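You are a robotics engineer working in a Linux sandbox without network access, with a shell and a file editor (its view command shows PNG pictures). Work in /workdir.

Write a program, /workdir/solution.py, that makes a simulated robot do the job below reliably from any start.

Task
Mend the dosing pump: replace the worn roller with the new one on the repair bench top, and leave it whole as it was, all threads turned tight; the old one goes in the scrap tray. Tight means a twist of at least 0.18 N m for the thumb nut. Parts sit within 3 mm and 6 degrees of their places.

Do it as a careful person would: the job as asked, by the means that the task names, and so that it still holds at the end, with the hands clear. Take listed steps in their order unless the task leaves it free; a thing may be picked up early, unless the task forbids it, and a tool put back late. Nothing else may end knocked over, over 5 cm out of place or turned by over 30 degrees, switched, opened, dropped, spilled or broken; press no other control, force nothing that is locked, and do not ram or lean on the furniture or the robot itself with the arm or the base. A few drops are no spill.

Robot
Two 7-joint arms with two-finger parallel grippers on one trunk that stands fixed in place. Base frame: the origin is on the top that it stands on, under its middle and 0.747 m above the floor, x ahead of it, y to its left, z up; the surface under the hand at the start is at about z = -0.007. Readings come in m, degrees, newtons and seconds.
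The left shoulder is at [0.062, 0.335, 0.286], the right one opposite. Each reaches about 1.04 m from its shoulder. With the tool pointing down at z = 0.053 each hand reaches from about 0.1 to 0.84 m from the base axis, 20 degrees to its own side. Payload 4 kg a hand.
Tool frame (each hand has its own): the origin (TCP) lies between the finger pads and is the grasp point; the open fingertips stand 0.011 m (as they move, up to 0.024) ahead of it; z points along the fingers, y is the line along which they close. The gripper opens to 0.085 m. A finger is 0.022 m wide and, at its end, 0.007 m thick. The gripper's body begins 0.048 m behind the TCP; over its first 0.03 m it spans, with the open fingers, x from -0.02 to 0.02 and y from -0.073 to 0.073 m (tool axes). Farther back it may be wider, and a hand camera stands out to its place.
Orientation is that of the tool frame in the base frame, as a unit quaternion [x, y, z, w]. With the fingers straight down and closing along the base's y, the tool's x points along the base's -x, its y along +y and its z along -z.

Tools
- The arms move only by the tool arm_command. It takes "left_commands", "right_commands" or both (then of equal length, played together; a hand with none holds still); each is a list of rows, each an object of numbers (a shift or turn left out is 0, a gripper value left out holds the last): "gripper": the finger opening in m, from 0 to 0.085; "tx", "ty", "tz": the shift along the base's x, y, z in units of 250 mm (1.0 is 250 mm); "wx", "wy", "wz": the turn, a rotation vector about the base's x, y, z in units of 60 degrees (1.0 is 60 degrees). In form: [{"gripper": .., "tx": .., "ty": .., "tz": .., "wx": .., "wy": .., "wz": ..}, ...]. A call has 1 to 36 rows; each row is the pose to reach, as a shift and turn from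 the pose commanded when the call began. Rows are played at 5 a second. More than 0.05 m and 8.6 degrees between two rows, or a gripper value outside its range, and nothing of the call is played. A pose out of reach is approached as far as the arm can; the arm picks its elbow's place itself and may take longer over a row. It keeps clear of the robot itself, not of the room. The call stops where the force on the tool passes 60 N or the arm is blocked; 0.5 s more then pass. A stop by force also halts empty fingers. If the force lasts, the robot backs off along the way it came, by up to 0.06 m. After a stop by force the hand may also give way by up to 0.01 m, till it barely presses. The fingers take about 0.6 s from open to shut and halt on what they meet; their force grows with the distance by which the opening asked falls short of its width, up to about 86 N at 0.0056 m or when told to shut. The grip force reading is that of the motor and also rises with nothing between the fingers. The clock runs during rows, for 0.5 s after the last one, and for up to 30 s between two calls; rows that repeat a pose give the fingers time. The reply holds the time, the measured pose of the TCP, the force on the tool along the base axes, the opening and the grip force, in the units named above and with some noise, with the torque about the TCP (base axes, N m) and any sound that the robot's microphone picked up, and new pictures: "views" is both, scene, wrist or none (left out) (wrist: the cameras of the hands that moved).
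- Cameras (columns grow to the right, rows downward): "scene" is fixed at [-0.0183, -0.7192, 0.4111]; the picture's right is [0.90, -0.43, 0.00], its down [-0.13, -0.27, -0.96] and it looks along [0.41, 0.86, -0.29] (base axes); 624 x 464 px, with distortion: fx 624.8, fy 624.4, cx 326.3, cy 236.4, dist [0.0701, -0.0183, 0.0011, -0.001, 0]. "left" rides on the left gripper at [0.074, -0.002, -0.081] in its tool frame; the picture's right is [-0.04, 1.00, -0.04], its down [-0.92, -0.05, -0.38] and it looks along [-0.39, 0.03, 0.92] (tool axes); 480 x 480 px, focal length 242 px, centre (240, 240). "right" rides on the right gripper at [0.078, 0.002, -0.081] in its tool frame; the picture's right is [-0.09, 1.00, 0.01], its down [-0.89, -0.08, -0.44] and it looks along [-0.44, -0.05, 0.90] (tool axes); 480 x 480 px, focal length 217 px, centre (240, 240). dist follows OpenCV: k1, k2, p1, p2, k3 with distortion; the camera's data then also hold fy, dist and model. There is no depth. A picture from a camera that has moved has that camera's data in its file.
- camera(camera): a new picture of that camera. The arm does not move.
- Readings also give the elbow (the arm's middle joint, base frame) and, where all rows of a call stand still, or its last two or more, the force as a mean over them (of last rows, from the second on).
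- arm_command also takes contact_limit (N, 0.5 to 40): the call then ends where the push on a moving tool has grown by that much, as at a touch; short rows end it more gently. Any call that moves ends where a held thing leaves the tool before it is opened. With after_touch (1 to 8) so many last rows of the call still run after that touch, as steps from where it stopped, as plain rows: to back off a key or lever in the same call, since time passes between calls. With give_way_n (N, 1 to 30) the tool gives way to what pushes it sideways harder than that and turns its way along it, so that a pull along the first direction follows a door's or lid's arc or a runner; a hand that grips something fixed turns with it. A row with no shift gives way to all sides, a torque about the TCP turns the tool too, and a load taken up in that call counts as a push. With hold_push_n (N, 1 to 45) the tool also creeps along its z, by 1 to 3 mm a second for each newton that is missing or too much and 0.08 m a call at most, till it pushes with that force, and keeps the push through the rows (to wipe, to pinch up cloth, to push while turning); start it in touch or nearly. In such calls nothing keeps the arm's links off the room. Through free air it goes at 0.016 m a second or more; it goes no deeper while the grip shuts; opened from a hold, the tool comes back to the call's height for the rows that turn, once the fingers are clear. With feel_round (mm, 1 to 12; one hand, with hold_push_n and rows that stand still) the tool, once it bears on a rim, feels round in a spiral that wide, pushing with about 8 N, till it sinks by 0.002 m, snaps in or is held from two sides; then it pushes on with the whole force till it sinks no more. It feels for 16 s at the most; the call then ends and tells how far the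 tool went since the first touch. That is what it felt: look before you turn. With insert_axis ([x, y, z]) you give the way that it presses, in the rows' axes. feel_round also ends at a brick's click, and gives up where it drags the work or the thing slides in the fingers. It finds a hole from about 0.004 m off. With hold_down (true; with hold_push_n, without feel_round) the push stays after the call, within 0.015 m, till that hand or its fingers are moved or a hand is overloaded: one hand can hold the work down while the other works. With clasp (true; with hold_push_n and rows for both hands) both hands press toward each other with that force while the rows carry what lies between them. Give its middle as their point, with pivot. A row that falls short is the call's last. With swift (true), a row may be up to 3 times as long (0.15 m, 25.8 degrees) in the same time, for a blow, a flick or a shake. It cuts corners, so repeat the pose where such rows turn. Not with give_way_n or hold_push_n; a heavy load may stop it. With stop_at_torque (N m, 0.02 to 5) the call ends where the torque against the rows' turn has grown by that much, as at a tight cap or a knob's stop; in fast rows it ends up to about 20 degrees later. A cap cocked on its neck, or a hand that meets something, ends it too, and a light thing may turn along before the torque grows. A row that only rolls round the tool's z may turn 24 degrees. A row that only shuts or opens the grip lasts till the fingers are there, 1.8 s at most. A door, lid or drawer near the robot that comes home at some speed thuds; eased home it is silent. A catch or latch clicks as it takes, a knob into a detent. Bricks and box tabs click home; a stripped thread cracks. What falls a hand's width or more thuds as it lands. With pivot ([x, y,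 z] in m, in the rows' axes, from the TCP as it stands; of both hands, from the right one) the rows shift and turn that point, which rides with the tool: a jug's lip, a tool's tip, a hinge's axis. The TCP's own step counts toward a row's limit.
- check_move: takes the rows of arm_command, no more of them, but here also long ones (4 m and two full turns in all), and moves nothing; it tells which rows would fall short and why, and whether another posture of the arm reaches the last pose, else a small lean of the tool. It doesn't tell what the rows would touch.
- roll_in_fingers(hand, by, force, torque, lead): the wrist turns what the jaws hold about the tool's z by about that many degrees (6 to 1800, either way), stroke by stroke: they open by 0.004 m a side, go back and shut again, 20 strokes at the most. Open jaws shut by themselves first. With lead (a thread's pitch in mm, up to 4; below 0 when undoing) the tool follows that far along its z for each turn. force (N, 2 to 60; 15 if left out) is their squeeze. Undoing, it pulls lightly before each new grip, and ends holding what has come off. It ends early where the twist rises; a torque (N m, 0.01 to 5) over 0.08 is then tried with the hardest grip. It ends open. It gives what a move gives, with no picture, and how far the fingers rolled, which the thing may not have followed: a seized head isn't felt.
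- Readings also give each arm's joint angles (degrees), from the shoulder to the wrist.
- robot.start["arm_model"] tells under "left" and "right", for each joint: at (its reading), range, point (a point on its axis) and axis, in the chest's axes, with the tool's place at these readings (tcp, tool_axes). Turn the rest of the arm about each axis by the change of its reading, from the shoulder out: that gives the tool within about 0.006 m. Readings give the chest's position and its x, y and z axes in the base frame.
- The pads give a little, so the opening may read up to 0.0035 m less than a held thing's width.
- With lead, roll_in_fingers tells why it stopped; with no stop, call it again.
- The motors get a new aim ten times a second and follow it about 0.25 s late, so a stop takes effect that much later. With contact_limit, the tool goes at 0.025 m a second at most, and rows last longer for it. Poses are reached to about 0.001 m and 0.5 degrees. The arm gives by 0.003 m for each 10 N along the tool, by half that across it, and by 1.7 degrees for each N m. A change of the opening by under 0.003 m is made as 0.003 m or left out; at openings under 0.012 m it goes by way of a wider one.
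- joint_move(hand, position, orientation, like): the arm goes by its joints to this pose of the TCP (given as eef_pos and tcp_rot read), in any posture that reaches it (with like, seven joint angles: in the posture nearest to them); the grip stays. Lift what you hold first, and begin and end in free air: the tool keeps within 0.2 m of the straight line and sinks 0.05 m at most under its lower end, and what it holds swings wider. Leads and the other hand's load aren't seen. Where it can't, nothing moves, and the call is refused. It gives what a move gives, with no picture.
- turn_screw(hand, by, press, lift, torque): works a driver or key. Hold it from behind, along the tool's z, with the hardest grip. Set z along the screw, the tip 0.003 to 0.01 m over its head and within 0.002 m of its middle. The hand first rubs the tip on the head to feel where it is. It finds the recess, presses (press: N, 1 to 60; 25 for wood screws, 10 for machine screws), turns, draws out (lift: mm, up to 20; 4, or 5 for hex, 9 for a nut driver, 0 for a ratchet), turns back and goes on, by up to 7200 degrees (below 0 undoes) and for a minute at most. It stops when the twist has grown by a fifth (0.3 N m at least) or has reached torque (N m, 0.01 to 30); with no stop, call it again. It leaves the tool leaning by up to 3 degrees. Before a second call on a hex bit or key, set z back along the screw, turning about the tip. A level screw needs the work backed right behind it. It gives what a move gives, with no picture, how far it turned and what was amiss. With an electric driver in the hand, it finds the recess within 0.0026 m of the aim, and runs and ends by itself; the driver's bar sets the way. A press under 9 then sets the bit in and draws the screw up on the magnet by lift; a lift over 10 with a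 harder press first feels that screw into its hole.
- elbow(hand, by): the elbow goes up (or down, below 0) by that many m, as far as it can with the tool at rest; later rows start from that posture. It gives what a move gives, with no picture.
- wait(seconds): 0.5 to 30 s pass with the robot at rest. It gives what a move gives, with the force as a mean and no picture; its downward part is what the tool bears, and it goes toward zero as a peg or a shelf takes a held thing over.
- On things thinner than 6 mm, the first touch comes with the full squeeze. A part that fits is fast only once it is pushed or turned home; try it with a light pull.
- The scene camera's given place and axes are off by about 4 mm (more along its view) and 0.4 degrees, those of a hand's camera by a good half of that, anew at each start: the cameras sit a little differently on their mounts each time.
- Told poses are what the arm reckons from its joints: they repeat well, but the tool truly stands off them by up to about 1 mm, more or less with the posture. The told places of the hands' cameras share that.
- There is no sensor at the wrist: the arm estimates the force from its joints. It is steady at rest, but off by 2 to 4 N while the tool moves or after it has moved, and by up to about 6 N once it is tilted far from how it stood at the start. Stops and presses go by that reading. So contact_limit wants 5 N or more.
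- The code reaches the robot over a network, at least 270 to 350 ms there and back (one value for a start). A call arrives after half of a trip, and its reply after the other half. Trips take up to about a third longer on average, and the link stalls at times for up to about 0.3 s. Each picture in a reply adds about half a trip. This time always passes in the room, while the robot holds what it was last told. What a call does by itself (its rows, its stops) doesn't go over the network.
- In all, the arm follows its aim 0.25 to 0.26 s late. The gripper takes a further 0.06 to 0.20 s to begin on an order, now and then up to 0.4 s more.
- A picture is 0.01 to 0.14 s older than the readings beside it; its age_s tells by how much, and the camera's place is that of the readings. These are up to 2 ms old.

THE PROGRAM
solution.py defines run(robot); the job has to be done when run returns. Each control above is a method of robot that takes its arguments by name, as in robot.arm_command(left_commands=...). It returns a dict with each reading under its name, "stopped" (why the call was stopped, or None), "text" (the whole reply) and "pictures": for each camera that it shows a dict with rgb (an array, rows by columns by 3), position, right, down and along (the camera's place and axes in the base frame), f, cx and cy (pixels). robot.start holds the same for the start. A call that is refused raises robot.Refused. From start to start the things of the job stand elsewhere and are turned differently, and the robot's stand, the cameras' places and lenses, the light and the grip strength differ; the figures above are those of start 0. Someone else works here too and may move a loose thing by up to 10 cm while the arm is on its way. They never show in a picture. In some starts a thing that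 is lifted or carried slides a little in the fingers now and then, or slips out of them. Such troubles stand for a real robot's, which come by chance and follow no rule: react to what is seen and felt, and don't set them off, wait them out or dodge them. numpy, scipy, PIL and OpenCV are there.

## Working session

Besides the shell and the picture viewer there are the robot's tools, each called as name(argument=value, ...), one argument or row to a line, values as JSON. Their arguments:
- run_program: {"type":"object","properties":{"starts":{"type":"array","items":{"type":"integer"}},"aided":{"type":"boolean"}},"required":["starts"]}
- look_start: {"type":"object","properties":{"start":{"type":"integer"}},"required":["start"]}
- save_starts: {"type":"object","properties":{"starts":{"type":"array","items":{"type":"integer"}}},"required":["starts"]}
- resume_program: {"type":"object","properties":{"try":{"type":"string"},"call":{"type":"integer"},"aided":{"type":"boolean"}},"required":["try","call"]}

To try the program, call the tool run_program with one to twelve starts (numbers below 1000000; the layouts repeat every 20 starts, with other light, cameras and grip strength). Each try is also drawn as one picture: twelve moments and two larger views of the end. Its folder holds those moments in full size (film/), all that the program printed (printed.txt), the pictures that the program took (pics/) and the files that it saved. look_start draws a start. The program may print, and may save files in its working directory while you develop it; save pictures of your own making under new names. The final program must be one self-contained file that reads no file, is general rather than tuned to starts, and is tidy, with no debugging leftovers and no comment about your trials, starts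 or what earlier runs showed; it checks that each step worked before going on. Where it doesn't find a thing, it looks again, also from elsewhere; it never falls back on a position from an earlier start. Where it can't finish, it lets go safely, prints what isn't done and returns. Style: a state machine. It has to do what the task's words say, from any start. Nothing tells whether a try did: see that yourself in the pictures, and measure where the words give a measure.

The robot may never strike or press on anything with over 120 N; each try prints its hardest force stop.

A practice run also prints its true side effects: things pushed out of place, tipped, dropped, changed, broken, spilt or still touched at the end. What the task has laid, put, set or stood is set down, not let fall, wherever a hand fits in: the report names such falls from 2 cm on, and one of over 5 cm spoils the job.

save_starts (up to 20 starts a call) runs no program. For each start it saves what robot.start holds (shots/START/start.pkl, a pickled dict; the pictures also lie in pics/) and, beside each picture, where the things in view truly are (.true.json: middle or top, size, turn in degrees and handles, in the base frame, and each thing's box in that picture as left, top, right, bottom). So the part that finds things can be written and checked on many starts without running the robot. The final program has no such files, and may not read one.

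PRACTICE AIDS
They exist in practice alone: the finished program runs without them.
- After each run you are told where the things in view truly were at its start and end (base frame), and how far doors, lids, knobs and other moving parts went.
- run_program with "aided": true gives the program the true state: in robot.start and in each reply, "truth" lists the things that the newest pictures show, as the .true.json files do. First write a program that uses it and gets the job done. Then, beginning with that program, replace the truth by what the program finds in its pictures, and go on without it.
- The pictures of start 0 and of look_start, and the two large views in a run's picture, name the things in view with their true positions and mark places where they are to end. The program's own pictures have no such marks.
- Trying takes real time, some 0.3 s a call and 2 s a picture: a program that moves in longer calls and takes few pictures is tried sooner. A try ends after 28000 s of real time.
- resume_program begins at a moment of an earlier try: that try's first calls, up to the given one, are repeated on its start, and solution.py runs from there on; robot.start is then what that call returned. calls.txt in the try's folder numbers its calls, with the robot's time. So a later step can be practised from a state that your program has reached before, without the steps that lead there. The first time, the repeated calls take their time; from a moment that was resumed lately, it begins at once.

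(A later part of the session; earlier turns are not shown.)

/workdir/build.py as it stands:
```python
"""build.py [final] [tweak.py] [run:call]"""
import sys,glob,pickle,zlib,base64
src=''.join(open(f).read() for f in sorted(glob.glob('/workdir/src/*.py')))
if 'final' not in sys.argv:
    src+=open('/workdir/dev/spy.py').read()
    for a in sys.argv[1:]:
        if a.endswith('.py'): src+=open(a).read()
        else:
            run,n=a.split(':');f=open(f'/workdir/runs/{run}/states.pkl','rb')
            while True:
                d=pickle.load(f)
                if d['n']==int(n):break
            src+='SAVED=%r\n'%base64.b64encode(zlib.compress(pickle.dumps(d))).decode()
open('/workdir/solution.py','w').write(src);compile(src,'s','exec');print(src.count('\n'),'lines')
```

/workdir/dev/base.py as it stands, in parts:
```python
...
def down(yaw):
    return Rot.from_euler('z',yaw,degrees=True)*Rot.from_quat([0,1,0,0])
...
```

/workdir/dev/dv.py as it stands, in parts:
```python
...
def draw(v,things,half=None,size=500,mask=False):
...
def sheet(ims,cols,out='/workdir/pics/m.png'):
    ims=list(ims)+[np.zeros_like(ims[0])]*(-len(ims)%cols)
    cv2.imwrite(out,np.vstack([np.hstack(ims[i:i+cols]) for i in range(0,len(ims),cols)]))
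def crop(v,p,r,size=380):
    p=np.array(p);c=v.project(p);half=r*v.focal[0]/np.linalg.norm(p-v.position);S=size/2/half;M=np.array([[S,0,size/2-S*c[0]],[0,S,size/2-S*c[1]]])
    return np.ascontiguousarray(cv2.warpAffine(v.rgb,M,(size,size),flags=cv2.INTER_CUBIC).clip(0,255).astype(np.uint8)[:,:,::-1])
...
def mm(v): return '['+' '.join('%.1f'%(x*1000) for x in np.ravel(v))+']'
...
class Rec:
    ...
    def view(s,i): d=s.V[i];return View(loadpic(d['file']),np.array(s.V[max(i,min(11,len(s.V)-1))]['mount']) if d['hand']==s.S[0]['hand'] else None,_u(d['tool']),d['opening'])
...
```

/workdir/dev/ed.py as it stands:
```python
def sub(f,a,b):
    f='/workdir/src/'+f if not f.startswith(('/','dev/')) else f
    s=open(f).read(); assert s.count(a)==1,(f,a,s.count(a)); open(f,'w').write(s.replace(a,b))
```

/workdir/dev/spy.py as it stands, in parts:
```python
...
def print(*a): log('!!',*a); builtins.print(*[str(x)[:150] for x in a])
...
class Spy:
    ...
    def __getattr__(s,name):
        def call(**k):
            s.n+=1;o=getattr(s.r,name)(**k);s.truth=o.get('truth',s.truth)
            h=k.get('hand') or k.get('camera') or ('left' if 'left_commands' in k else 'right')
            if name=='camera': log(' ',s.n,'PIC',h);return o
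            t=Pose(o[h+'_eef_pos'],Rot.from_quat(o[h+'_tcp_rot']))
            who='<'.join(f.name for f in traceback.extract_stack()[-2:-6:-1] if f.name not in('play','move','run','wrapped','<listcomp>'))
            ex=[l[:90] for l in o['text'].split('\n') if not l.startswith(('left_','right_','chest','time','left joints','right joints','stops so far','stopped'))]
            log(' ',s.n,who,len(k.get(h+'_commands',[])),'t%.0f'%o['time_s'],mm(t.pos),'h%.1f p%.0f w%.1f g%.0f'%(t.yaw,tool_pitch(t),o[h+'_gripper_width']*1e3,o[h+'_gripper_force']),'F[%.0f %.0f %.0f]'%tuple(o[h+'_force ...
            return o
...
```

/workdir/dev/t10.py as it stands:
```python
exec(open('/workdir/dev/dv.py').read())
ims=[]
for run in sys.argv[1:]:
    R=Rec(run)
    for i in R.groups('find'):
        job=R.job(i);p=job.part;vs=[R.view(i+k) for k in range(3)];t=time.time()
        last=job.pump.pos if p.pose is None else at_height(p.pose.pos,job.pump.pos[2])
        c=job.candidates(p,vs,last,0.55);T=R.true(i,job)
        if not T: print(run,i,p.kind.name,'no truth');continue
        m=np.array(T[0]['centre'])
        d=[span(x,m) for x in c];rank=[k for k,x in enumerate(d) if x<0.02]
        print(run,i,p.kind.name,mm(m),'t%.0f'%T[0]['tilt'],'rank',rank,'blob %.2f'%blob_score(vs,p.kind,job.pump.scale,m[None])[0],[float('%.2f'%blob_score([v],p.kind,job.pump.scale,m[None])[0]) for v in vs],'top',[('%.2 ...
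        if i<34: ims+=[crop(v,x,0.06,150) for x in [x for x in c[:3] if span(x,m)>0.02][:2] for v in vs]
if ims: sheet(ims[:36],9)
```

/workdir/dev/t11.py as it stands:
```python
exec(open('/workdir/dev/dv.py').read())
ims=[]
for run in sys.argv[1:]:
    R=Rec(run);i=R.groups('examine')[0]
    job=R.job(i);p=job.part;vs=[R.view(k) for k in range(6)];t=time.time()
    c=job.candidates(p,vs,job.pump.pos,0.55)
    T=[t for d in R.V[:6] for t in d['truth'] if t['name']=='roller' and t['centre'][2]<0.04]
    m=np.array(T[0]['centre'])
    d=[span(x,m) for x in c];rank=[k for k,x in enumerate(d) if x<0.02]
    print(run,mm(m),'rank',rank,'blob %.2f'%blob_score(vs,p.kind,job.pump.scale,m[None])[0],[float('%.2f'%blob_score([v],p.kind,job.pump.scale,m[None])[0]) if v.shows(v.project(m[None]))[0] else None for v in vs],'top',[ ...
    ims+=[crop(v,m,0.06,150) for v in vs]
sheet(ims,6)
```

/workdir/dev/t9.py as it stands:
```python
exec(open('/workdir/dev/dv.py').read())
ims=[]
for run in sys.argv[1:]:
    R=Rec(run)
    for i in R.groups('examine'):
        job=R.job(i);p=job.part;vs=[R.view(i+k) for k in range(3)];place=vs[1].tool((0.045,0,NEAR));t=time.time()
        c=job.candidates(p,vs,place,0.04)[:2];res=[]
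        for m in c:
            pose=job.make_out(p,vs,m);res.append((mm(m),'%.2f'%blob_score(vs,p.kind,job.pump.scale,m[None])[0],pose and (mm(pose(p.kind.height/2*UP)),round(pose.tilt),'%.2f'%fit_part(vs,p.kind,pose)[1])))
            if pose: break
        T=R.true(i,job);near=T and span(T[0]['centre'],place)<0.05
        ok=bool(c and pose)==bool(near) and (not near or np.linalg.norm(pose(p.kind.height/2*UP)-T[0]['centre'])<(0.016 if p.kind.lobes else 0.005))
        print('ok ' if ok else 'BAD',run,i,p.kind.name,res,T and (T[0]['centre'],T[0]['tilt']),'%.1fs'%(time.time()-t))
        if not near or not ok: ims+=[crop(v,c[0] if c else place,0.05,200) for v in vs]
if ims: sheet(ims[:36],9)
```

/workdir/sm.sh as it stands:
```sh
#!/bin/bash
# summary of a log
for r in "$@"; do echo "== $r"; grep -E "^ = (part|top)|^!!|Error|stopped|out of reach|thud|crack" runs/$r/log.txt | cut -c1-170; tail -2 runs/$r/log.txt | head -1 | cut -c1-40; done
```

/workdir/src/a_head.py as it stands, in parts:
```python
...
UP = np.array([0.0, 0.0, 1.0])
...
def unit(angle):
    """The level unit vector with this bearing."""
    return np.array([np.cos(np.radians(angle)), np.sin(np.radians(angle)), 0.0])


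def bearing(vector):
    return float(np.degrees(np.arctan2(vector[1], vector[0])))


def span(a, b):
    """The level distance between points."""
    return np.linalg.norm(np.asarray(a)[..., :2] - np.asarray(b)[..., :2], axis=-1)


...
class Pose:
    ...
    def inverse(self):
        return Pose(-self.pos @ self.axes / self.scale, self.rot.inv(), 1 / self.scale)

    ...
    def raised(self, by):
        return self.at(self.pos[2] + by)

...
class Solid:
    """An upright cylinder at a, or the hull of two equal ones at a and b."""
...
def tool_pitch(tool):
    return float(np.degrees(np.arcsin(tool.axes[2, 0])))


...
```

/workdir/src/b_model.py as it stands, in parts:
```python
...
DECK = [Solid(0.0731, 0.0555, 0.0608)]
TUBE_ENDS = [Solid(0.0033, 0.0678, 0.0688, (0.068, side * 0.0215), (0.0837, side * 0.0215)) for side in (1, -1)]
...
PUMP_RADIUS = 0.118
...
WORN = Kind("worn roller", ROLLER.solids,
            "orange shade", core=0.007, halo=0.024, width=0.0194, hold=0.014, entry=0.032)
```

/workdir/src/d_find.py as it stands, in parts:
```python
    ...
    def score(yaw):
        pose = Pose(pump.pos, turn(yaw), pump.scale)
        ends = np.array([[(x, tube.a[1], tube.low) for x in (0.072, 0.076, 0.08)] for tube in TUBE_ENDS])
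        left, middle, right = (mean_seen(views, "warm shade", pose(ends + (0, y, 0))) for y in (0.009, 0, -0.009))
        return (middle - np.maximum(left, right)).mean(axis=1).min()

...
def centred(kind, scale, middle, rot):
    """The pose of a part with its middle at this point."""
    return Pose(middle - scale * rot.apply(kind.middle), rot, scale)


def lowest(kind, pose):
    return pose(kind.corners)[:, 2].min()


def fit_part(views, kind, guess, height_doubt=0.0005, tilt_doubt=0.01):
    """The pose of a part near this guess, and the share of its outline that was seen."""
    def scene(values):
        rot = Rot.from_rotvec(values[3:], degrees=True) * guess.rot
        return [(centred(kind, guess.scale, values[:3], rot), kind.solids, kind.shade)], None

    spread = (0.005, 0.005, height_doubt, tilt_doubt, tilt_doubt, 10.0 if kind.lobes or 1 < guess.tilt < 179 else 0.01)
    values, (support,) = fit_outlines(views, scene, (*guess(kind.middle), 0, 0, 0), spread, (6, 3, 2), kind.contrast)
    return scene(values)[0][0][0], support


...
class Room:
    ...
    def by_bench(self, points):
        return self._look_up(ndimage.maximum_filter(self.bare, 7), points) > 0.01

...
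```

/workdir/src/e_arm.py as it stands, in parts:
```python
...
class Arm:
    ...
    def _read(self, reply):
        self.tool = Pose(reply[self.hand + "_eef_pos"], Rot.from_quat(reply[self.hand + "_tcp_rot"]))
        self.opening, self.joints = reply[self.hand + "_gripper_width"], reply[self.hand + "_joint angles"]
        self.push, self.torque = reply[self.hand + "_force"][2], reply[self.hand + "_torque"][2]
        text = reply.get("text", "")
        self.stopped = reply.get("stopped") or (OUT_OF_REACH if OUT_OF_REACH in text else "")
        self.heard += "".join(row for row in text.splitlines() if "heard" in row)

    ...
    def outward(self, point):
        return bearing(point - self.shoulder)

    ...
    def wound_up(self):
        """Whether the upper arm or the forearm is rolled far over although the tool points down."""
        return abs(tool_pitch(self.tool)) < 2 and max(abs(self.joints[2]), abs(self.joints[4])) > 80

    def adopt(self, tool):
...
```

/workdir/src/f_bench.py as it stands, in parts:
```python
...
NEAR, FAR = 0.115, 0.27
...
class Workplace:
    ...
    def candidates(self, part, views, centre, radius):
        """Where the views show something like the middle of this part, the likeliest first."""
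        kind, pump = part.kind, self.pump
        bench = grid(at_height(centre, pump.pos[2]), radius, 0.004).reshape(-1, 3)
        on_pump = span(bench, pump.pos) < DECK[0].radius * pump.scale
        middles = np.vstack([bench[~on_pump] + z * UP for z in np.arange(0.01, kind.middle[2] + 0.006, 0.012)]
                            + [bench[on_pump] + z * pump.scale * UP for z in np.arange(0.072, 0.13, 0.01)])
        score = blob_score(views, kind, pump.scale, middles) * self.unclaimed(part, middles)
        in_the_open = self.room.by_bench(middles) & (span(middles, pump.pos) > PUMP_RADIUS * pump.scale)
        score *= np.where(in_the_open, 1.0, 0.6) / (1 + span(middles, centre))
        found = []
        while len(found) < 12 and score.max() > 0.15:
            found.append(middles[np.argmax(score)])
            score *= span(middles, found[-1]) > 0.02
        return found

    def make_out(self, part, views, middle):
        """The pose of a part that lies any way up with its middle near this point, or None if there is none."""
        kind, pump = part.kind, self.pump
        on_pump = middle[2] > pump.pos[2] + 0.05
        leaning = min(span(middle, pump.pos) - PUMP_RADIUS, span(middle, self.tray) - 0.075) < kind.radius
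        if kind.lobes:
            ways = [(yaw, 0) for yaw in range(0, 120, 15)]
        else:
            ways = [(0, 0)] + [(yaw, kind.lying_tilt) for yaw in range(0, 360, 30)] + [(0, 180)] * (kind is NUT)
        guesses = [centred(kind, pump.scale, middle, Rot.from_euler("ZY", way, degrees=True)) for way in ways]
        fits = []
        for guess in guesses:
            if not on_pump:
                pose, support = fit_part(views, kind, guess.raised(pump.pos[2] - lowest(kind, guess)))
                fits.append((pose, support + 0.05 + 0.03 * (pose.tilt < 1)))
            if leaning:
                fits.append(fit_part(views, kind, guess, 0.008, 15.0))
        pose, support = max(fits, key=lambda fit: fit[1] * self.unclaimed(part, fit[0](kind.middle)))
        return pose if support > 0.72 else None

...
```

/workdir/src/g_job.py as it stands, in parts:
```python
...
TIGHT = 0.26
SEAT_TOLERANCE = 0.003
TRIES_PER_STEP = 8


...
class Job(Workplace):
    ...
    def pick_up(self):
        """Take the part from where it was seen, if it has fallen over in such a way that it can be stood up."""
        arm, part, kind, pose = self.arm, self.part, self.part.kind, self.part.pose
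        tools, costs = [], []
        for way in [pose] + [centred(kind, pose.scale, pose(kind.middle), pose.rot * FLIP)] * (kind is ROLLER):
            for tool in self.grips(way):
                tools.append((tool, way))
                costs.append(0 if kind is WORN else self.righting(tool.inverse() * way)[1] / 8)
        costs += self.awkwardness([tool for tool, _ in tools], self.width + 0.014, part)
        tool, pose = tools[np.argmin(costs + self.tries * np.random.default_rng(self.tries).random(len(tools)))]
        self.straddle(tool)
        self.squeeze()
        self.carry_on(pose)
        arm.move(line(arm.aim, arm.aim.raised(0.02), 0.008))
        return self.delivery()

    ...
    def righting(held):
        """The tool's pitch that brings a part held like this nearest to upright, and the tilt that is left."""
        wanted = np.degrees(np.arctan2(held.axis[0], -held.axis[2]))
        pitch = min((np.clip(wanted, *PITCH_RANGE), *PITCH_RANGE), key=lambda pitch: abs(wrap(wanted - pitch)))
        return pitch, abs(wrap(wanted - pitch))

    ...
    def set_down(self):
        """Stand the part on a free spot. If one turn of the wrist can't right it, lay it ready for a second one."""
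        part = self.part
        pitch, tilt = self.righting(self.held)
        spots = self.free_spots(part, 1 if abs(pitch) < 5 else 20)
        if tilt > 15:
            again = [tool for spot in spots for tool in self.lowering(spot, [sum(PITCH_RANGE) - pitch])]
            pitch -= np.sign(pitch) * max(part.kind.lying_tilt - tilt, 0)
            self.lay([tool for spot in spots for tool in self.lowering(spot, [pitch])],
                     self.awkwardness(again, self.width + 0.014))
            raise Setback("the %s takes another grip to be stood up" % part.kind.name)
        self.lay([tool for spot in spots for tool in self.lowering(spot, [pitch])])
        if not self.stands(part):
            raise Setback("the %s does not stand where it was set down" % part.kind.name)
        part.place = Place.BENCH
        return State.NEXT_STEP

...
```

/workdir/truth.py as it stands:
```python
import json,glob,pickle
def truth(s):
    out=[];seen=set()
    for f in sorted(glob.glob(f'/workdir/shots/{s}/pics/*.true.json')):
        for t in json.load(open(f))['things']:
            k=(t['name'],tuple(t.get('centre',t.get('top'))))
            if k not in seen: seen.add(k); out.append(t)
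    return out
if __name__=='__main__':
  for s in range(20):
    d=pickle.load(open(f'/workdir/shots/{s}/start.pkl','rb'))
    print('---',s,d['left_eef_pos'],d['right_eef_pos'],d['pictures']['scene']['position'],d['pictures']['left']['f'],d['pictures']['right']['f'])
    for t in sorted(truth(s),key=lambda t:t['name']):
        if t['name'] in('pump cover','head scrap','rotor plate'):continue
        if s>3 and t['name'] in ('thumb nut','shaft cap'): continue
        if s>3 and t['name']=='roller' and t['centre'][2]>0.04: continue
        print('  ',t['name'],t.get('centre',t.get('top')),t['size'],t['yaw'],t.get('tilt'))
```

View /workdir/pics/m.png

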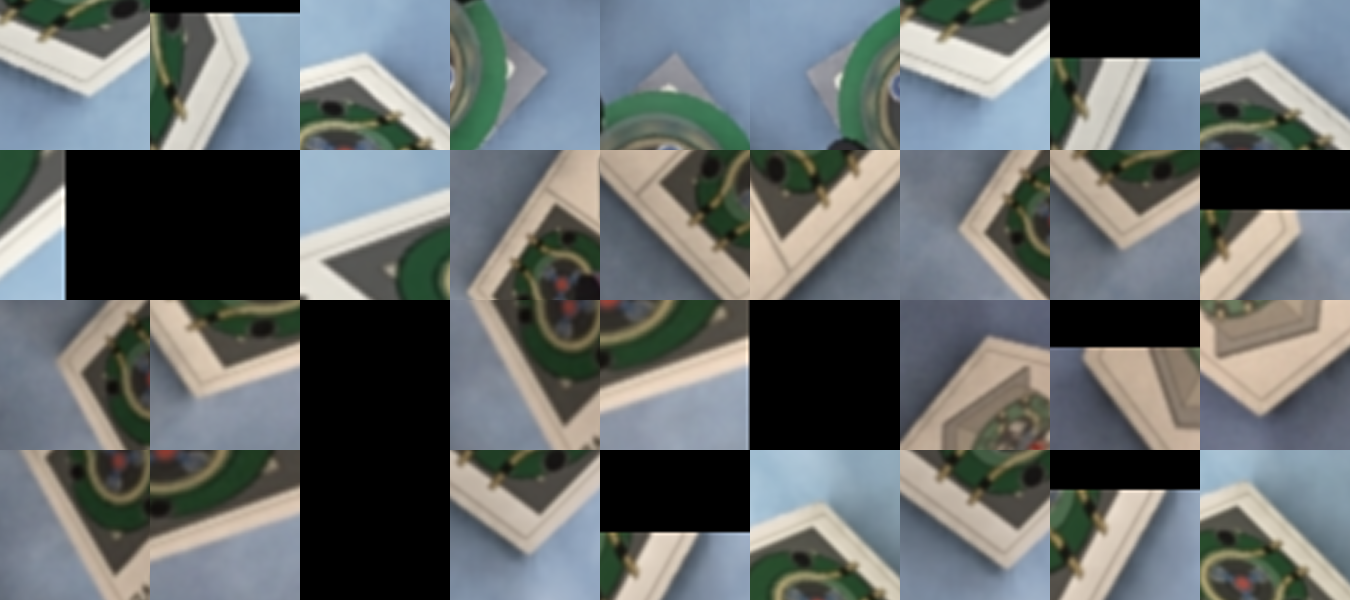

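```bash
cd /workdir && cat > /tmp/t.py <<'EOF'
exec(open('/workdir/dev/dv.py').read())
R=Rec('014_start48');i=36
job=R.job(i);p=job.part;vs=[R.view(i+k) for k in range(3)]
m=np.array([0.463,-0.117,0.005])
print(job.candidates(p,vs,m,0.04), vs[1].tool((0.045,0,NEAR)))
best=[]
for yaw in range(0,180,15):
    g=centred(p.kind,job.pump.scale,m,Rot.from_euler('ZY',(yaw,90),degrees=True));g=g.raised(job.pump.pos[2]-lowest(p.kind,g))
    best.append(fit_part(vs,p.kind,g))
pose,s=max(best,key=lambda x:x[1]);print(s,mm(pose(p.kind.middle)))
print(job.make_out(p,vs,job.candidates(p,vs,m,0.04)[0]))
sheet([draw(v,[(pose,p.kind.solids,'x')],half=50,size=350) for v in vs],3)
EOF
python3 /tmp/t.py
```

```text
[array([ 0.46, -0.13,  0.  ])] [ 0.46 -0.12  0.  ]
0.9804530795485829 [462.4 -117.2 4.8]
<__main__.Pose object at 0x7f74ff79aba0>
```

View /workdir/pics/m.png

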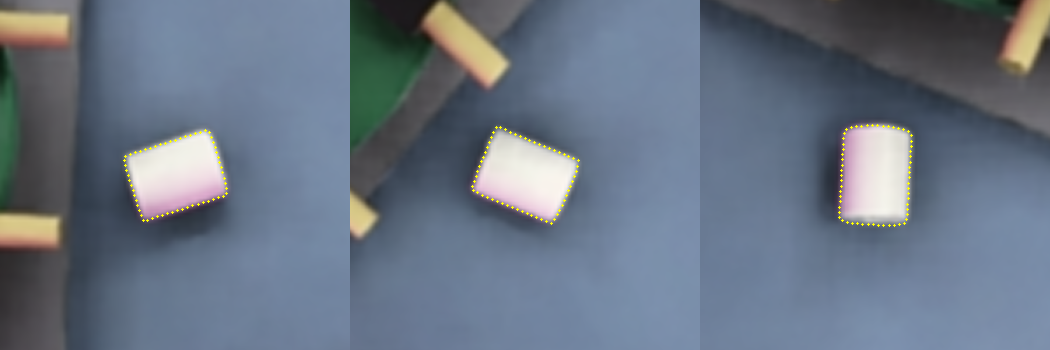

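```bash
cd /workdir && cat > /tmp/e.py <<'EOF'
exec(open('/workdir/dev/ed.py').read())
sub('f_bench.py','''        in_the_open = self.room.by_bench(middles) & (span(middles, pump.pos) > PUMP_RADIUS * pump.scale)
        score *= np.where(in_the_open, 1.0, 0.6) / (1 + span(middles, centre))
        found = []
        while len(found) < 12 and score.max() > 0.15:
            found.append(middles[np.argmax(score)])
            score *= span(middles, found[-1]) > 0.02
        return found
''','''        in_the_open = self.room.by_bench(middles) & (span(middles, pump.pos) > PUMP_RADIUS)
        merit = score * np.where(in_the_open, 1.0, 0.7) / (1 + span(middles, centre))
        found = []
        while len(found) < 40 and score.max() > 0.2:
            found.append(np.argmax(score))
            score *= span(middles, middles[found[-1]]) > 0.02
        return [middles[index] for index in sorted(found, key=lambda index: -merit[index])]
''')
sub('d_find.py','''def fit_part(views, kind, guess, height_doubt=0.0005, tilt_doubt=0.01):''','''def fit_part(views, kind, guess, screens=(), height_doubt=0.0005, tilt_doubt=0.01):''')
sub('d_find.py','''        return [(centred(kind, guess.scale, values[:3], rot), kind.solids, kind.shade)], None
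''','''        return [*screens, (centred(kind, guess.scale, values[:3], rot), kind.solids, kind.shade)], None
''')
sub('d_find.py','''    return scene(values)[0][0][0], support''','''    return scene(values)[0][-1][0], support''')
sub('f_bench.py','''        fits = []
        for guess in guesses:
            if not on_pump:
                pose, support = fit_part(views, kind, guess.raised(pump.pos[2] - lowest(kind, guess)))
''','''        screens = [] if on_pump else [(pump, DECK + TUBE_ENDS, None)]
        fits = []
        for guess in guesses:
            if not on_pump:
                pose, support = fit_part(views, kind, guess.raised(pump.pos[2] - lowest(kind, guess)), screens)
''')
sub('f_bench.py','''fit_part(views, kind, guess, 0.008, 15.0)''','''fit_part(views, kind, guess, screens, 0.008, 15.0)''')
# posture
sub('e_arm.py','''        self.push, self.torque =''','''        self.elbow = np.array(reply[self.hand + "_elbow"])
        self.push, self.torque =''')
sub('e_arm.py','''        """Whether the upper arm or the forearm is rolled far over although the tool points down."""
        return abs(tool_pitch(self.tool)) < 2 and max(abs(self.joints[2]), abs(self.joints[4])) > 80
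''','''        """Whether the elbow has swung far aside or the arm is rolled far over, although the tool points down."""
        aside = (self.elbow - self.shoulder) @ unit(self.outward(self.tool.pos) + 90)
        rolled = max(abs(self.joints[2]), abs(self.joints[4]))
        return abs(tool_pitch(self.tool)) < 2 and (rolled > 80 or abs(aside) > 0.18)
''')
sub('g_job.py','''                costs.append(0 if kind is WORN else self.righting(tool.inverse() * way)[1] / 8)
''','''                tilt = 0 if kind is WORN else self.righting(tool.inverse() * way)[1]
                costs.append(tilt / 8 + 2 * (tilt > SAFE_TILT))
''')
sub('g_job.py','''        if tilt > 15:''','''        if tilt > SAFE_TILT:''')
sub('g_job.py','''SEAT_TOLERANCE = 0.003
''','''SEAT_TOLERANCE = 0.003
SAFE_TILT = 8
''')
EOF
python3 /tmp/e.py; python3 dev/t9.py 014_start48 014_start54 016_start51 016_start59 | cut -c1-200 | grep -v '\[\] ('; python3 dev/t11.py 014_start48 014_start54 016_start51 016_start59 | cut -c1-60; python3 dev/t10.py 014_start48 014_start54 016_start59 | cut -c1-70; grep -c . runs/016_start59/log.txt
```

```text
ok  014_start48 11 roller [('[592.7 -19.6 4.6]', '0.65', ('[592.5 -21.1 7.0]', 0, '0.93'))] ([0.593, -0.021, 0.008], 0) 0.7s
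BAD 014_start48 21 roller [('[492.8 -43.1 101.3]', '0.35', ('[494.1 -39.0 104.5]', 3, '0.93'))] ([0.494, -0.038, 0.106], 0) 0.4s
BAD 014_start48 29 roller [('[444.3 -143.1 4.6]', '0.64', ('[442.8 -142.9 7.2]', 0, '0.96'))] [] 0.7s
ok  014_start48 36 roller [('[463.3 -119.0 4.6]', '0.67', ('[462.4 -117.2 4.8]', 90, '0.98'))] ([0.463, -0.117, 0.005], 90) 0.7s
ok  014_start54 11 roller [('[372.6 -37.7 8.0]', '0.62', ('[370.7 -38.6 12.0]', 0, '0.90'))] ([0.371, -0.039, 0.012], 0) 0.8s
ok  014_start54 18 roller [('[206.8 -17.0 8.0]', '0.62', ('[205.7 -17.2 12.3]', 0, '0.95'))] ([0.206, -0.018, 0.012], 0) 0.4s
ok  014_start54 25 roller [('[403.0 42.4 8.0]', '0.30', None)] ([0.472, 0.013, 0.123], 0) 0.8s
ok  014_start54 28 roller [('[586.8 -66.1 8.0]', '0.25', None)] ([0.472, 0.013, 0.123], 0) 0.6s
ok  014_start54 43 roller [('[471.5 13.4 128.7]', '0.61', ('[471.4 12.4 123.1]', 1, '0.86'))] ([0.472, 0.013, 0.123], 0) 0.4s
ok  014_start54 51 roller [('[402.6 41.5 8.0]', '0.29', None)] ([0.474, 0.03, 0.123], 0) 0.7s
ok  014_start54 54 roller [('[586.9 -66.2 8.0]', '0.21', None)] ([0.474, 0.03, 0.123], 0) 0.6s
ok  014_start54 69 roller [('[475.0 29.4 128.7]', '0.63', ('[473.0 30.6 123.8]', 0, '0.94'))] ([0.474, 0.03, 0.123], 0) 0.4s
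ok  014_start54 79 thumb nut [('[385.9 -92.5 8.0]', '0.69', ('[373.0 -101.2 9.3]', 77, '0.81'))] ([0.374, -0.101, 0.009], 79) 1.0s
ok  014_start54 85 thumb nut [('[479.7 267.8 8.0]', '0.71', ('[466.1 263.0 9.6]', 77, '0.88'))] ([0.467, 0.263, 0.009], 79) 0.4s
ok  016_start51 11 roller [('[395.1 55.2 8.4]', '0.62', ('[394.1 55.0 10.8]', 0, '0.89'))] ([0.394, 0.055, 0.012], 0) 0.3s
ok  016_start59 20 roller [('[464.8 50.1 1.3]', '0.21', None)] ([0.791, -0.009, 0.004], 0) 0.6s
ok  016_start59 23 roller [('[556.0 -109.6 1.3]', '0.34', None)] ([0.791, -0.009, 0.004], 0) 0.7s
ok  016_start59 32 roller [('[418.9 -74.8 1.3]', '0.31', None)] ([0.791, -0.009, 0.004], 0) 0.6s
ok  016_start59 47 roller [('[549.5 -111.5 1.3]', '0.20', None)] ([0.791, -0.009, 0.004], 0) 0.6s
ok  016_start59 56 roller [('[793.5 -10.3 1.3]', '0.59', ('[791.7 -9.2 4.3]', 0, '0.99'))] ([0.791, -0.009, 0.004], 0) 0.3s
014_start48 [593.0 -21.0 8.0] rank [0] blob 0.66 [0.4, 0.42,
014_start54 [371.0 -39.0 12.0] rank [0] blob 0.62 [0.41, 0.3
016_start51 [394.0 55.0 12.0] rank [0] blob 0.59 [0.34, 0.37
016_start59 [791.0 -9.0 4.0] rank [0] blob 0.55 [0.4, 0.42, 
014_start48 15 roller [494.0 -38.0 106.0] t0 rank [1] blob 0.61 [0.46,
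014_start48 26 roller no truth
014_start48 33 roller [463.0 -117.0 5.0] t90 rank [0] blob 0.66 [0.52,
014_start54 15 roller [206.0 -18.0 12.0] t0 rank [0] blob 0.55 [0.45, 
014_start54 22 roller [472.0 13.0 123.0] t0 rank [0] blob 0.59 [0.5, 0
014_start54 31 roller [472.0 13.0 123.0] t0 rank [0] blob 0.59 [0.49, 
014_start54 40 roller [472.0 13.0 123.0] t0 rank [1, 3] blob 0.37 [0.1
014_start54 48 roller [474.0 30.0 123.0] t0 rank [0] blob 0.65 [0.5, 0
014_start54 57 roller [474.0 30.0 123.0] t0 rank [0] blob 0.63 [0.47, 
014_start54 66 roller [474.0 30.0 123.0] t0 rank [0, 12] blob 0.49 [0.
014_start54 76 thumb nut [374.0 -101.0 9.0] t79 rank [0, 1] blob 0.68 
014_start54 82 thumb nut [467.0 263.0 9.0] t79 rank [0, 1, 8] blob 0.7
016_start59 17 roller [791.0 -9.0 4.0] t0 rank [0, 16] blob 0.50 [0.4,
016_start59 26 roller [791.0 -9.0 4.0] t0 rank [0] blob 0.49 [0.39, 0.
016_start59 35 roller [791.0 -9.0 4.0] t0 rank [0] blob 0.52 [0.42, 0.
016_start59 44 roller [791.0 -9.0 4.0] t0 rank [2, 4] blob 0.41 [0.41,
016_start59 53 roller [791.0 -9.0 4.0] t0 rank [0] blob 0.54 [0.44, 0.
216
```

```bash
cd /workdir && python3 - <<'EOF'
exec(open('/workdir/dev/ed.py').read())
sub('dev/spy.py',"""'q'+','.join('%.0f'%q for q in o[h+'_joint angles']),""","""'q'+','.join('%.0f'%q for q in o[h+'_joint angles']),'e%.0f'%(100*(np.array(o[h+'_elbow'])-sh)@unit(bearing(t.pos-sh)+90)),""")
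sub('dev/spy.py',"""            who='<'""","""            sh=np.array([0.062,0.335 if h=='left' else -0.335,0.286])
            who='<'""")
EOF
python3 build.py
```

```text
1545 lines
```

run_program(
  starts=[44,42],
  aided=true,
)

```text
start 44: the program ran to its end; ended at 1311 s after 387 calls; force stops 0; side effects: none; picture: runs/017_start44/film.png
truly, at the start (base frame, m): roller middle [0.085, -0.101, 0.007], turned 113.0 degrees; roller middle [0.323, -0.126, 0.078], turned -94.0 degrees; roller middle [0.326, -0.078, 0.078], turned -94.0 degrees; rotor plate middle [0.304, -0.101, 0.1], turned -94.0 degrees; pump cover middle [0.324, -0.102, 0.102], turned -94.0 degrees; shaft cap middle [0.311, -0.101, 0.118], turned -94.0 degrees; thumb nut middle [0.379, -0.106, 0.102], turned -177.0 degrees; thumb nut middle [0.281, -0.039, 0.103], turned 166.0 degrees; thumb nut middle [0.272, -0.158, 0.101], turned 51.0 degrees; worn roller middle [0.283, -0.099, 0.078], turned -94.0 degrees; head scrap top [0.195, 0.139, -0.003], turned -56.0 degrees; leaflet middle [0.578, -0.005, 0.121], turned -89.0 degrees; pump body middle [0.309, -0.101, 0.056], turned -94.0 degrees
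truly, at the end (base frame, m): roller middle [0.279, -0.104, 0.078], turned 65.0 degrees; roller middle [0.317, -0.133, 0.078], turned -98.0 degrees; roller middle [0.324, -0.086, 0.078], turned -98.0 degrees; rotor plate middle [0.3, -0.106, 0.1], turned -98.0 degrees; pump cover middle [0.32, -0.109, 0.102], turned -98.0 degrees; shaft cap middle [0.307, -0.108, 0.118], turned -99.0 degrees; thumb nut middle [0.375, -0.118, 0.101], turned 149.0 degrees; thumb nut middle [0.281, -0.044, 0.101], turned 132.0 degrees; thumb nut middle [0.264, -0.162, 0.101], turned 8.0 degrees; worn roller middle [0.197, 0.147, 0.011], turned -15.0 degrees; head scrap top [0.195, 0.139, -0.003], turned -56.0 degrees; pump body middle [0.305, -0.107, 0.056], turned -98.0 degrees; leaflet middle [0.578, -0.005, 0.121], turned -89.0 degrees
The pump is mended and the worn roller is scrapped.

start 42: the program ran to its end; ended at 689 s after 223 calls; force stops 0; side effects: none; picture: runs/017_start42/film.png
truly, at the start (base frame, m): roller middle [0.16, 0.061, 0.008], turned -162.0 degrees; roller middle [0.382, -0.039, 0.078], turned 160.0 degrees; roller middle [0.427, -0.055, 0.078], turned 160.0 degrees; rotor plate middle [0.411, -0.028, 0.1], turned 160.0 degrees; pump cover middle [0.405, -0.046, 0.101], turned 160.0 degrees; shaft cap middle [0.409, -0.034, 0.117], turned 160.0 degrees; thumb nut middle [0.386, -0.098, 0.1], turned 160.0 degrees; thumb nut middle [0.476, -0.022, 0.1], turned 160.0 degrees; thumb nut middle [0.366, 0.018, 0.102], turned -27.0 degrees; worn roller middle [0.418, -0.008, 0.078], turned 160.0 degrees; head scrap top [0.656, -0.007, -0.002], turned -139.0 degrees; leaflet middle [0.406, -0.31, 0.129], turned 176.0 degrees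; pump body middle [0.41, -0.033, 0.056], turned 160.0 degrees; scrap tray middle [0.656, -0.007, 0.008], turned -139.0 degrees
truly, at the end (base frame, m): roller middle [0.16, 0.061, 0.008], turned -162.0 degrees; roller middle [0.381, -0.043, 0.078], turned 163.0 degrees; roller middle [0.426, -0.057, 0.078], turned 163.0 degrees; rotor plate middle [0.409, -0.03, 0.1], turned 163.0 degrees; pump cover middle [0.664, 0.187, 0.023], turned -166.0 degrees; shaft cap middle [0.407, -0.036, 0.117], turned 160.0 degrees; thumb nut middle [0.52, 0.139, 0.016], turned 98.0 degrees; thumb nut middle [0.411, 0.18, 0.016], turned 94.0 degrees; thumb nut middle [0.21, -0.09, 0.016], turned -148.0 degrees; worn roller middle [0.415, -0.011, 0.078], turned 163.0 degrees; head scrap top [0.656, -0.007, -0.002], turned -139.0 degrees; pump body middle [0.408, -0.035, 0.056], turned 163.0 degrees; leaflet middle [0.372, -0.64, 0.129], turned 11.0 degrees; brass piston middle [0.158, -0.859, 0.018], turned -3.0 degrees
DRAW_OFF: the shaft cap does not come off
DRAW_OFF: the shaft cap does not come off
DRAW_OFF: the shaft cap does not come off
DRAW_OFF: the shaft cap does not come off
DRAW_OFF: the shaft cap does not come off
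DRAW_OFF: the shaft cap does not come off
DRAW_OFF: the shaft cap does not come off
DRAW_OFF: the shaft cap does not come off
DRAW_OFF: the shaft cap does not come off
Not done: the shaft cap is not upright on the bench; the rotor plate is not upright on the bench; the worn roller is not in the scrap tray; the roller
```

```bash
cd /workdir && grep -n -A22 "GRIP_ON_PUMP shaft cap" runs/017_start42/log.txt | head -42 | cut -c1-200; grep -A8 "DRAW_OFF shaft cap" runs/017_start44/log.txt runs/013_start4[01]/log.txt -h| grep draw_off | cut -c1-200
```

```text
171:# GRIP_ON_PUMP shaft cap call 132 real 685
172-  133 travel<look 13 t519 [376.5 -2.6 188.2] h-46.8 p-0 w84.8 g0 F[-0 -0 -0] T0.02 q35,28,-17,94,9,59,-8 e4 
173-  134 PIC left
174- = pump [407.3 -34.4 -6.3] y160.16 s1.0698 [0.0 0.0 0.0] [0.4 -1.6 0.6] | true [408.0 -33.0] y160.0 t0 z[-0.006, 0.119]
175-  135 travel<straddle 4 t522 [407.3 -34.2 162.2] h-46.8 p-0 w32.5 g0 F[1 0 -1] T0.31 q36,35,-16,87,10,60,-8 e4 
176-  136 feel<straddle<grip_on_pump 2 t524 [406.8 -34.3 136.2] h-46.8 p-0 w32.5 g0 F[0 -0 -0] T0.18 q37,37,-16,89,11,56,-9 e5 
177-  137 grip<squeeze<grip_on_pump 1 t525 [407.3 -33.8 136.7] h-46.8 p-0 w18.0 g58 F[0 -0 -0] T0.17 q36,37,-16,89,11,56,-8 e5 
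178-# DRAW_OFF shaft cap call 137 real 693
179-  138 feel<draw_off 5 t527 [405.6 -33.2 137.6] h-46.8 p-0 w18.0 g58 F[-1 -1 -19] T0.22 q37,37,-16,89,11,56,-9 e5 
180-  139 feel<draw_off 4 t530 [407.2 -34.2 156.3] h-46.8 p-0 w18.0 g58 F[0 0 -18] T0.06 q37,36,-16,87,11,59,-8 e4 
181-  140 draw_off 7 t532 [407.4 -34.4 137.3] h-46.8 p-0 w18.0 g58 F[1 -0 -17] T0.13 q37,37,-15,88,11,56,-9 e5 
182-  141 grip<let_go<draw_off 1 t534 [407.1 -34.0 136.3] h-46.8 p-0 w29.5 g0 F[1 -2 -1] T-0.01 q37,37,-15,89,11,56,-9 e5 
183-  142 let_go<draw_off 3 t536 [406.9 -33.9 162.0] h-46.8 p-0 w29.5 g0 F[-1 -0 -1] T0.07 q36,35,-16,87,11,60,-8 e4 
184-!! DRAW_OFF: the shaft cap does not come off
185-# NEXT_STEP shaft cap call 142 real 713
186:# GRIP_ON_PUMP shaft cap call 142 real 713
187-  143 travel<look 4 t538 [376.2 -1.1 189.0] h-46.8 p0 w84.8 g0 F[-0 -1 -1] T0.06 q35,28,-17,94,9,59,-8 e4 
188-  144 PIC left
189- = pump [408.0 -35.0 -6.3] y160.05 s1.0698 [0.0 0.0 0.0] [0.4 -1.6 0.6] | true [409.0 -34.0] y160.0 t0 z[-0.006, 0.119]
190-  145 travel<straddle 4 t540 [408.0 -35.0 161.5] h-46.8 p-0 w32.5 g0 F[-1 -1 -1] T0.22 q36,35,-16,87,10,60,-8 e4 
191-  146 feel<straddle<grip_on_pump 2 t542 [407.8 -35.0 136.1] h-46.8 p-0 w32.5 g0 F[0 -2 0] T0.22 q37,37,-15,88,11,56,-9 e5 
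192-  147 grip<squeeze<grip_on_pump 1 t544 [408.0 -34.6 136.3] h-46.8 p-0 w18.0 g58 F[2 -1 1] T0.25 q37,37,-15,88,11,56,-9 e5 
193-# DRAW_OFF shaft cap call 147 real 720
194-  148 feel<draw_off 5 t546 [406.6 -33.7 136.9] h-46.8 p-0 w18.0 g58 F[1 -1 -17] T0.18 q37,37,-15,89,11,56,-8 e5 
195-  149 feel<draw_off 4 t548 [407.1 -34.9 156.2] h-46.8 p-0 w18.0 g58 F[0 0 -17] T0.26 q37,36,-16,87,10,59,-8 e4 
196-  150 draw_off 7 t550 [407.8 -34.7 136.7] h-46.8 p-0 w18.0 g58 F[0 0 -17] T0.24 q37,37,-15,88,11,56,-8 e5 
197-  151 grip<let_go<draw_off 1 t552 [408.1 -35.0 136.7] h-46.8 p0 w29.5 g0 F[0 -1 -1] T0.11 q37,37,-15,89,11,56,-8 e5 
198-  152 let_go<draw_off 3 t554 [407.7 -34.6 161.6] h-46.8 p0 w29.5 g0 F[-1 -2 -2] T0.05 q36,35,-16,87,10,59,-8 e4 
199-!! DRAW_OFF: the shaft cap does not come off
200-# NEXT_STEP shaft cap call 152 real 739
201:# GRIP_ON_PUMP shaft cap call 152 real 739
202-  153 travel<look 4 t556 [376.9 -1.5 188.8] h-46.8 p-0 w84.8 g0 F[0 -1 -1] T0.07 q35,28,-17,94,9,60,-8 e4 
203-  154 PIC left
204- = pump [407.6 -34.5 -6.3] y160.61 s1.0698 [0.0 0.0 0.0] [0.4 -1.6 0.6] | true [409.0 -33.0] y161.0 t0 z[-0.006, 0.119]
205-  155 travel<straddle 4 t559 [407.7 -34.6 161.6] h-46.9 p-0 w32.0 g0 F[0 -0 -1] T0.36 q36,35,-16,87,10,60,-8 e4 
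206-  156 feel<straddle<grip_on_pump 2 t561 [407.4 -34.4 136.2] h-46.9 p-0 w32.0 g0 F[1 -1 0] T0.21 q37,37,-15,89,11,56,-8 e5 
207-  157 grip<squeeze<grip_on_pump 1 t562 [407.5 -34.0 137.2] h-46.9 p-0 w18.0 g58 F[2 0 0] T0.25 q37,37,-15,89,11,56,-8 e4 
208-# DRAW_OFF shaft cap call 157 real 746
209-  158 feel<draw_off 5 t564 [406.6 -33.1 137.2] h-46.9 p-0 w18.0 g57 F[2 -2 -16] T0.29 q37,37,-15,89,11,56,-8 e5 
210-  159 feel<draw_off 4 t566 [407.8 -34.8 156.8] h-46.9 p-0 w18.0 g58 F[1 -1 -18] T0.08 q37,36,-16,87,10,59,-8 e4 
211-  160 draw_off 7 t569 [407.4 -35.2 137.3] h-46.9 p-0 w18.0 g58 F[1 -1 -17] T0.20 q37,37,-15,88,11,56,-8 e4 
212-  161 grip<let_go<draw_off 1 t571 [407.7 -34.2 136.7] h-46.9 p0 w29.5 g0 F[0 0 -0] T0.11 q37,37,-15,89,11,56,-8 e5 
  139 feel<draw_off 5 t534 [311.4 -103.4 145.9] h43.1 p0 w17.9 g75 F[-2 -2 -2] T0.17 q47,17,6,120,-3,42,4 e1  heard: pop
  140 feel<draw_off 4 t536 [311.4 -103.1 157.7] h43.1 p0 w17.9 g74 F[-3 2 -1] T0.03 q47,16,6,119,-2,45,4 e1 
  130 feel<draw_off 5 t496 [286.8 -127.0 136.1] h42.7 p0 w16.8 g60 F[-2 -0 -3] T-0.25  heard: pop
  131 feel<draw_off 4 t497 [286.8 -127.0 147.0] h42.7 p0 w16.8 g60 F[-2 1 -3] T-0.28 
  130 feel<draw_off 5 t521 [550.4 -6.8 132.8] h-35.0 p-0 w16.4 g40 F[-1 1 -1] T-0.12  heard: pop
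  131 feel<draw_off 4 t523 [550.6 -7.2 144.2] h-35.0 p-0 w16.4 g41 F[-1 1 -3] T-0.25 
```

```bash
cd /workdir && cat > /tmp/t.py <<'EOF'
exec(open('/workdir/dev/dv.py').read())
R=Rec('017_start42');i=[k for k,d in enumerate(R.V) if d['n']==134][0]
job=R.job(i);v=R.view(i)
ims=[crop(v,job.pump(0.07*UP),0.09,600)]
import os
print(sorted(os.listdir('runs/017_start42/film')))
sheet(ims+[draw(v,[(job.pump,[Solid(0.048,0.069,0.07)],'x')],half=150,size=600)],2)
EOF
python3 /tmp/t.py; ./sm.sh 017_start44 | cut -c1-150; grep -A12 "# TIGHTEN" runs/017_start44/log.txt | grep -E "tighten|TIGHT" | cut -c1-130; grep -c adopt runs/017_start4*/log.txt
```

```text
['00_0s.png', '01_44s.png', '02_65s.png', '03_96s.png', '04_136s.png', '05_183s.png', '06_219s.png', '07_291s.png', '08_384s.png', '09_479s.png', '10_561s.png', '11_689s.png']
== 017_start44
 = top 130.4 | true [324.0 -102.0] y-94.0 t0 z[0.073, 0.131]
 = part roller True ASTRAY [84.3 -101.2 -6.8] y90.0 t0 ax66 | true [85.0 -101.0] y113.0 t0 z[-0.007, 0.021]
 = part thumb nut True ASTRAY [360.6 100.7 -7.1] y9.6 t0 ax44 | true [361.0 101.0] y110.0 t0 z[-0.007, 0.038]
 = part thumb nut True ASTRAY [439.8 -320.4 -7.2] y-48.4 t0 ax-8 | true [440.0 -320.0] y-76.0 t0 z[-0.007, 0.038]
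 = part thumb nut True ASTRAY [330.4 209.7 -7.1] y-0.3 t0 ax62 | true [331.0 210.0] y83.0 t0 z[-0.007, 0.038]
 = part cover True ASTRAY [590.7 -360.9 -7.6] y-139.9 t0 ax-94 | true [599.0 -371.0] y-140.0 t0 z[-0.007, 0.051]
 = part shaft cap True ASTRAY [431.1 -410.6 -7.1] y-149.4 t0 ax-21 | true [431.0 -410.0] y-149.0 t0 z[-0.007, 0.008]
 = part rotor plate True ASTRAY [410.0 -499.8 -7.3] y-162.8 t0 ax-1 | true [408.0 -493.0] y-163.0 t0 z[-0.007, 0.01]
 = part roller True BENCH [84.5 -101.8 -7.1] y90.0 t0 ax-145 | true [85.0 -101.0] y113.0 t0 z[-0.007, 0.021]
 = part roller True ASTRAY [500.7 -410.5 -7.0] y40.8 t0 ax10 | true [501.0 -410.0] y64.0 t0 z[-0.007, 0.021]
 = part roller True BENCH [500.9 -410.5 -6.9] y40.8 t0 ax106 | true [501.0 -410.0] y64.0 t0 z[-0.007, 0.021]
 = part rotor plate True BENCH [409.6 -499.2 -7.2] y-162.7 t0 ax-7 | true [408.0 -493.0] y-163.0 t0 z[-0.007, 0.01]
 = part shaft cap True BENCH [431.4 -410.4 -7.1] y-149.4 t0 ax-20 | true [431.0 -410.0] y-149.0 t0 z[-0.007, 0.008]
 = part cover True BENCH [590.5 -360.7 -7.7] y-139.9 t0 ax-41 | true [599.0 -371.0] y-140.0 t0 z[-0.007, 0.051]
 = part thumb nut True BENCH [330.1 209.4 -7.1] y-0.3 t0 ax56 | true [331.0 210.0] y83.0 t0 z[-0.007, 0.038]
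 = top 130.1 | true [282.0 -42.0] y71.0 t0 z[0.086, 0.131]
 = part thumb nut True BENCH [439.9 -320.3 -7.2] y-48.4 t0 ax4 | true [440.0 -320.0] y-76.0 t0 z[-0.007, 0.038]
 = top 130.3 | true [272.0 -160.0] y-39.0 t0 z[0.086, 0.131]
 = part thumb nut True BENCH [360.5 100.7 -7.1] y9.6 t0 ax107 | true [361.0 101.0] y110.0 t0 z[-0.007, 0.038]
 = top 130.1 | true [376.0 -116.0] y90.0 t0 z[0.086, 0.131]
!! The pump is mended and the worn roller is scrapped.
  387 travel<withdraw 20 t1310 [370.1 -4
# TIGHTEN thumb nut call 272 real 1145
  273 tighten 15 t915 [282.9 -41.5 134.9] h53.4 p-0 w39.2 g0 F[-2 1 0] T0.10 q59,21,9,117,-4,42,6 e2 
  274 grip<squeeze<tighten 1 t916 [281.4 -40.4 134.9] h53.5 p-0 w26.9 g37 F[-3 3 1] T-0.02 q59,21,8,117,-5,42,6 e1 
  275 tighten 7 t919 [281.7 -40.7 134.8] h52.1 p0 w26.9 g36 F[-2 2 1] T0.02 q58,21,9,117,-5,42,6 e1 
  276 tighten 3 t921 [281.7 -40.7 134.7] h52.1 p0 w35.2 g0 F[-1 0 1] T0.26 q58,21,8,117,-6,42,6 e1 
  277 tighten 1 t922 [282.2 -42.1 134.7] h53.1 p0 w35.2 g0 F[-2 -0 -0] T0.17 q58,21,8,117,-5,42,6 e1 
  278 grip<squeeze<tighten 1 t923 [281.2 -41.3 135.1] h53.2 p0 w26.4 g36 F[-3 2 0] T0.34 q58,21,8,117,-5,42,6 e1 
  279 tighten 7 t925 [282.1 -41.4 134.9] h51.3 p0 w26.4 g36 F[-4 1 -0] T0.42 q59,21,9,117,-5,42,4 e1 
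  280 tighten 3 t927 [281.8 -42.3 135.0] h51.3 p-0 w35.2 g0 F[-3 0 -0] T0.12 q59,21,9,117,-5,42,4 e1 
  281 grip<let_go<tighten 1 t928 [281.8 -42.3 134.9] h51.2 p-0 w47.2 g0 F[-2 1 -0] T0.11 q59,21,9,117,-5,42,4 e1 
  282 let_go<tighten 3 t930 [281.4 -42.3 160.1] h51.2 p0 w47.2 g0 F[-2 0 -2] T0.00 q59,18,9,115,-4,47,3 e1 
# TIGHTEN thumb nut call 311 real 1391
  312 tighten 17 t1081 [272.0 -159.8 134.7] h40.2 p-0 w38.7 g0 F[-4 0 -1] T0.23 q51,12,15,132,-5,37,8 e2 
  313 grip<squeeze<tighten 1 t1083 [271.0 -158.9 134.8] h39.9 p-0 w26.9 g44 F[-5 1 0] T0.44 q51,12,15,132,-5,36,7 e2 
  314 tighten 7 t1085 [271.2 -159.1 134.7] h38.6 p-0 w26.9 g44 F[-6 3 -2] T0.25 q51,12,15,132,-6,37,7 e2 
  315 tighten 3 t1087 [272.0 -159.6 134.9] h38.5 p0 w34.4 g0 F[-4 -0 -0] T0.13 q51,12,15,132,-5,36,6 e2 
  316 tighten 1 t1088 [272.0 -159.6 134.8] h39.7 p0 w34.4 g0 F[-3 1 -1] T0.15 q51,12,15,132,-5,36,7 e2 
  317 grip<squeeze<tighten 1 t1089 [271.6 -159.2 135.0] h39.7 p0 w26.9 g44 F[-2 0 -1] T-0.22 q51,12,15,132,-5,36,7 e2 
  318 tighten 7 t1091 [271.7 -159.3 134.8] h37.9 p0 w26.9 g44 F[-2 0 -1] T0.02 q54,12,18,132,-6,36,7 e2 
  319 tighten 3 t1093 [271.7 -159.3 134.8] h37.8 p0 w34.4 g0 F[-4 -0 -0] T0.23 q54,12,18,132,-6,36,7 e2 
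  320 tighten 1 t1094 [271.7 -159.4 134.7] h39.7 p0 w34.4 g0 F[-4 1 -1] T0.08 q54,12,18,132,-6,36,8 e2 
  321 grip<squeeze<tighten 1 t1096 [271.6 -159.2 134.8] h39.8 p0 w26.9 g44 F[-3 -0 -1] T-0.06 q54,12,18,132,-6,36,8 e2 
  322 tighten 7 t1098 [271.0 -159.1 134.6] h37.1 p0 w26.9 g44 F[-4 2 1] T0.31 q54,12,18,133,-6,36,6 e2 
  323 tighten 3 t1100 [271.6 -159.4 134.7] h37.0 p0 w34.4 g0 F[-2 1 -0] T0.27 q54,12,18,132,-6,36,6 e2 
# TIGHTEN thumb nut call 360 real 1673
  361 tighten 15 t1261 [375.7 -117.3 134.6] h35.0 p-0 w38.7 g0 F[-2 2 -2] T0.24 q40,23,8,114,-4,44,5 e2 
  362 grip<squeeze<tighten 1 t1262 [375.4 -117.0 134.7] h35.0 p-0 w26.4 g37 F[-2 2 -1] T0.13 q40,23,8,114,-4,44,5 e2 
  363 tighten 7 t1264 [375.5 -117.1 134.6] h33.6 p-0 w26.4 g36 F[-3 3 -1] T0.20 q40,23,8,114,-5,44,4 e2 
  364 tighten 3 t1266 [375.5 -117.1 134.6] h33.6 p-0 w35.2 g0 F[-3 2 -1] T0.21 q40,23,8,114,-5,44,4 e2 
  365 tighten 1 t1267 [375.3 -116.9 135.1] h34.6 p0 w35.2 g0 F[-2 -0 -1] T0.14 q40,23,8,114,-5,43,6 e1 
  366 grip<squeeze<tighten 1 t1268 [375.6 -116.8 135.7] h34.6 p-0 w26.4 g38 F[-2 2 0] T0.09 q40,23,8,114,-4,44,5 e1 
  367 tighten 7 t1271 [375.6 -116.8 135.6] h32.8 p0 w26.4 g38 F[-1 -0 -0] T-0.26 q41,23,10,114,-6,44,5 e2 
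  368 tighten 3 t1272 [375.6 -116.8 135.5] h32.8 p-0 w35.2 g0 F[-2 1 -0] T0.13 q41,23,10,114,-6,44,5 e2 
  369 tighten 1 t1273 [375.6 -116.8 135.5] h34.8 p0 w35.2 g0 F[-2 1 1] T0.12 q41,23,9,114,-5,44,6 e2 
  370 grip<squeeze<tighten 1 t1275 [375.6 -116.8 135.6] h34.9 p-0 w26.4 g38 F[-2 -1 1] T-0.07 q41,23,9,114,-5,44,6 e2 
  371 tighten 7 t1277 [375.6 -116.8 135.4] h31.8 p-0 w26.4 g38 F[-2 -1 1] T-0.10 q41,23,10,114,-6,44,4 e2 
  372 tighten 3 t1278 [375.6 -116.8 135.4] h31.8 p-0 w35.2 g0 F[-3 -1 1] T0.10 q41,23,10,114,-6,44,4 e2 
runs/017_start42/log.txt:2
runs/017_start44/log.txt:2
```

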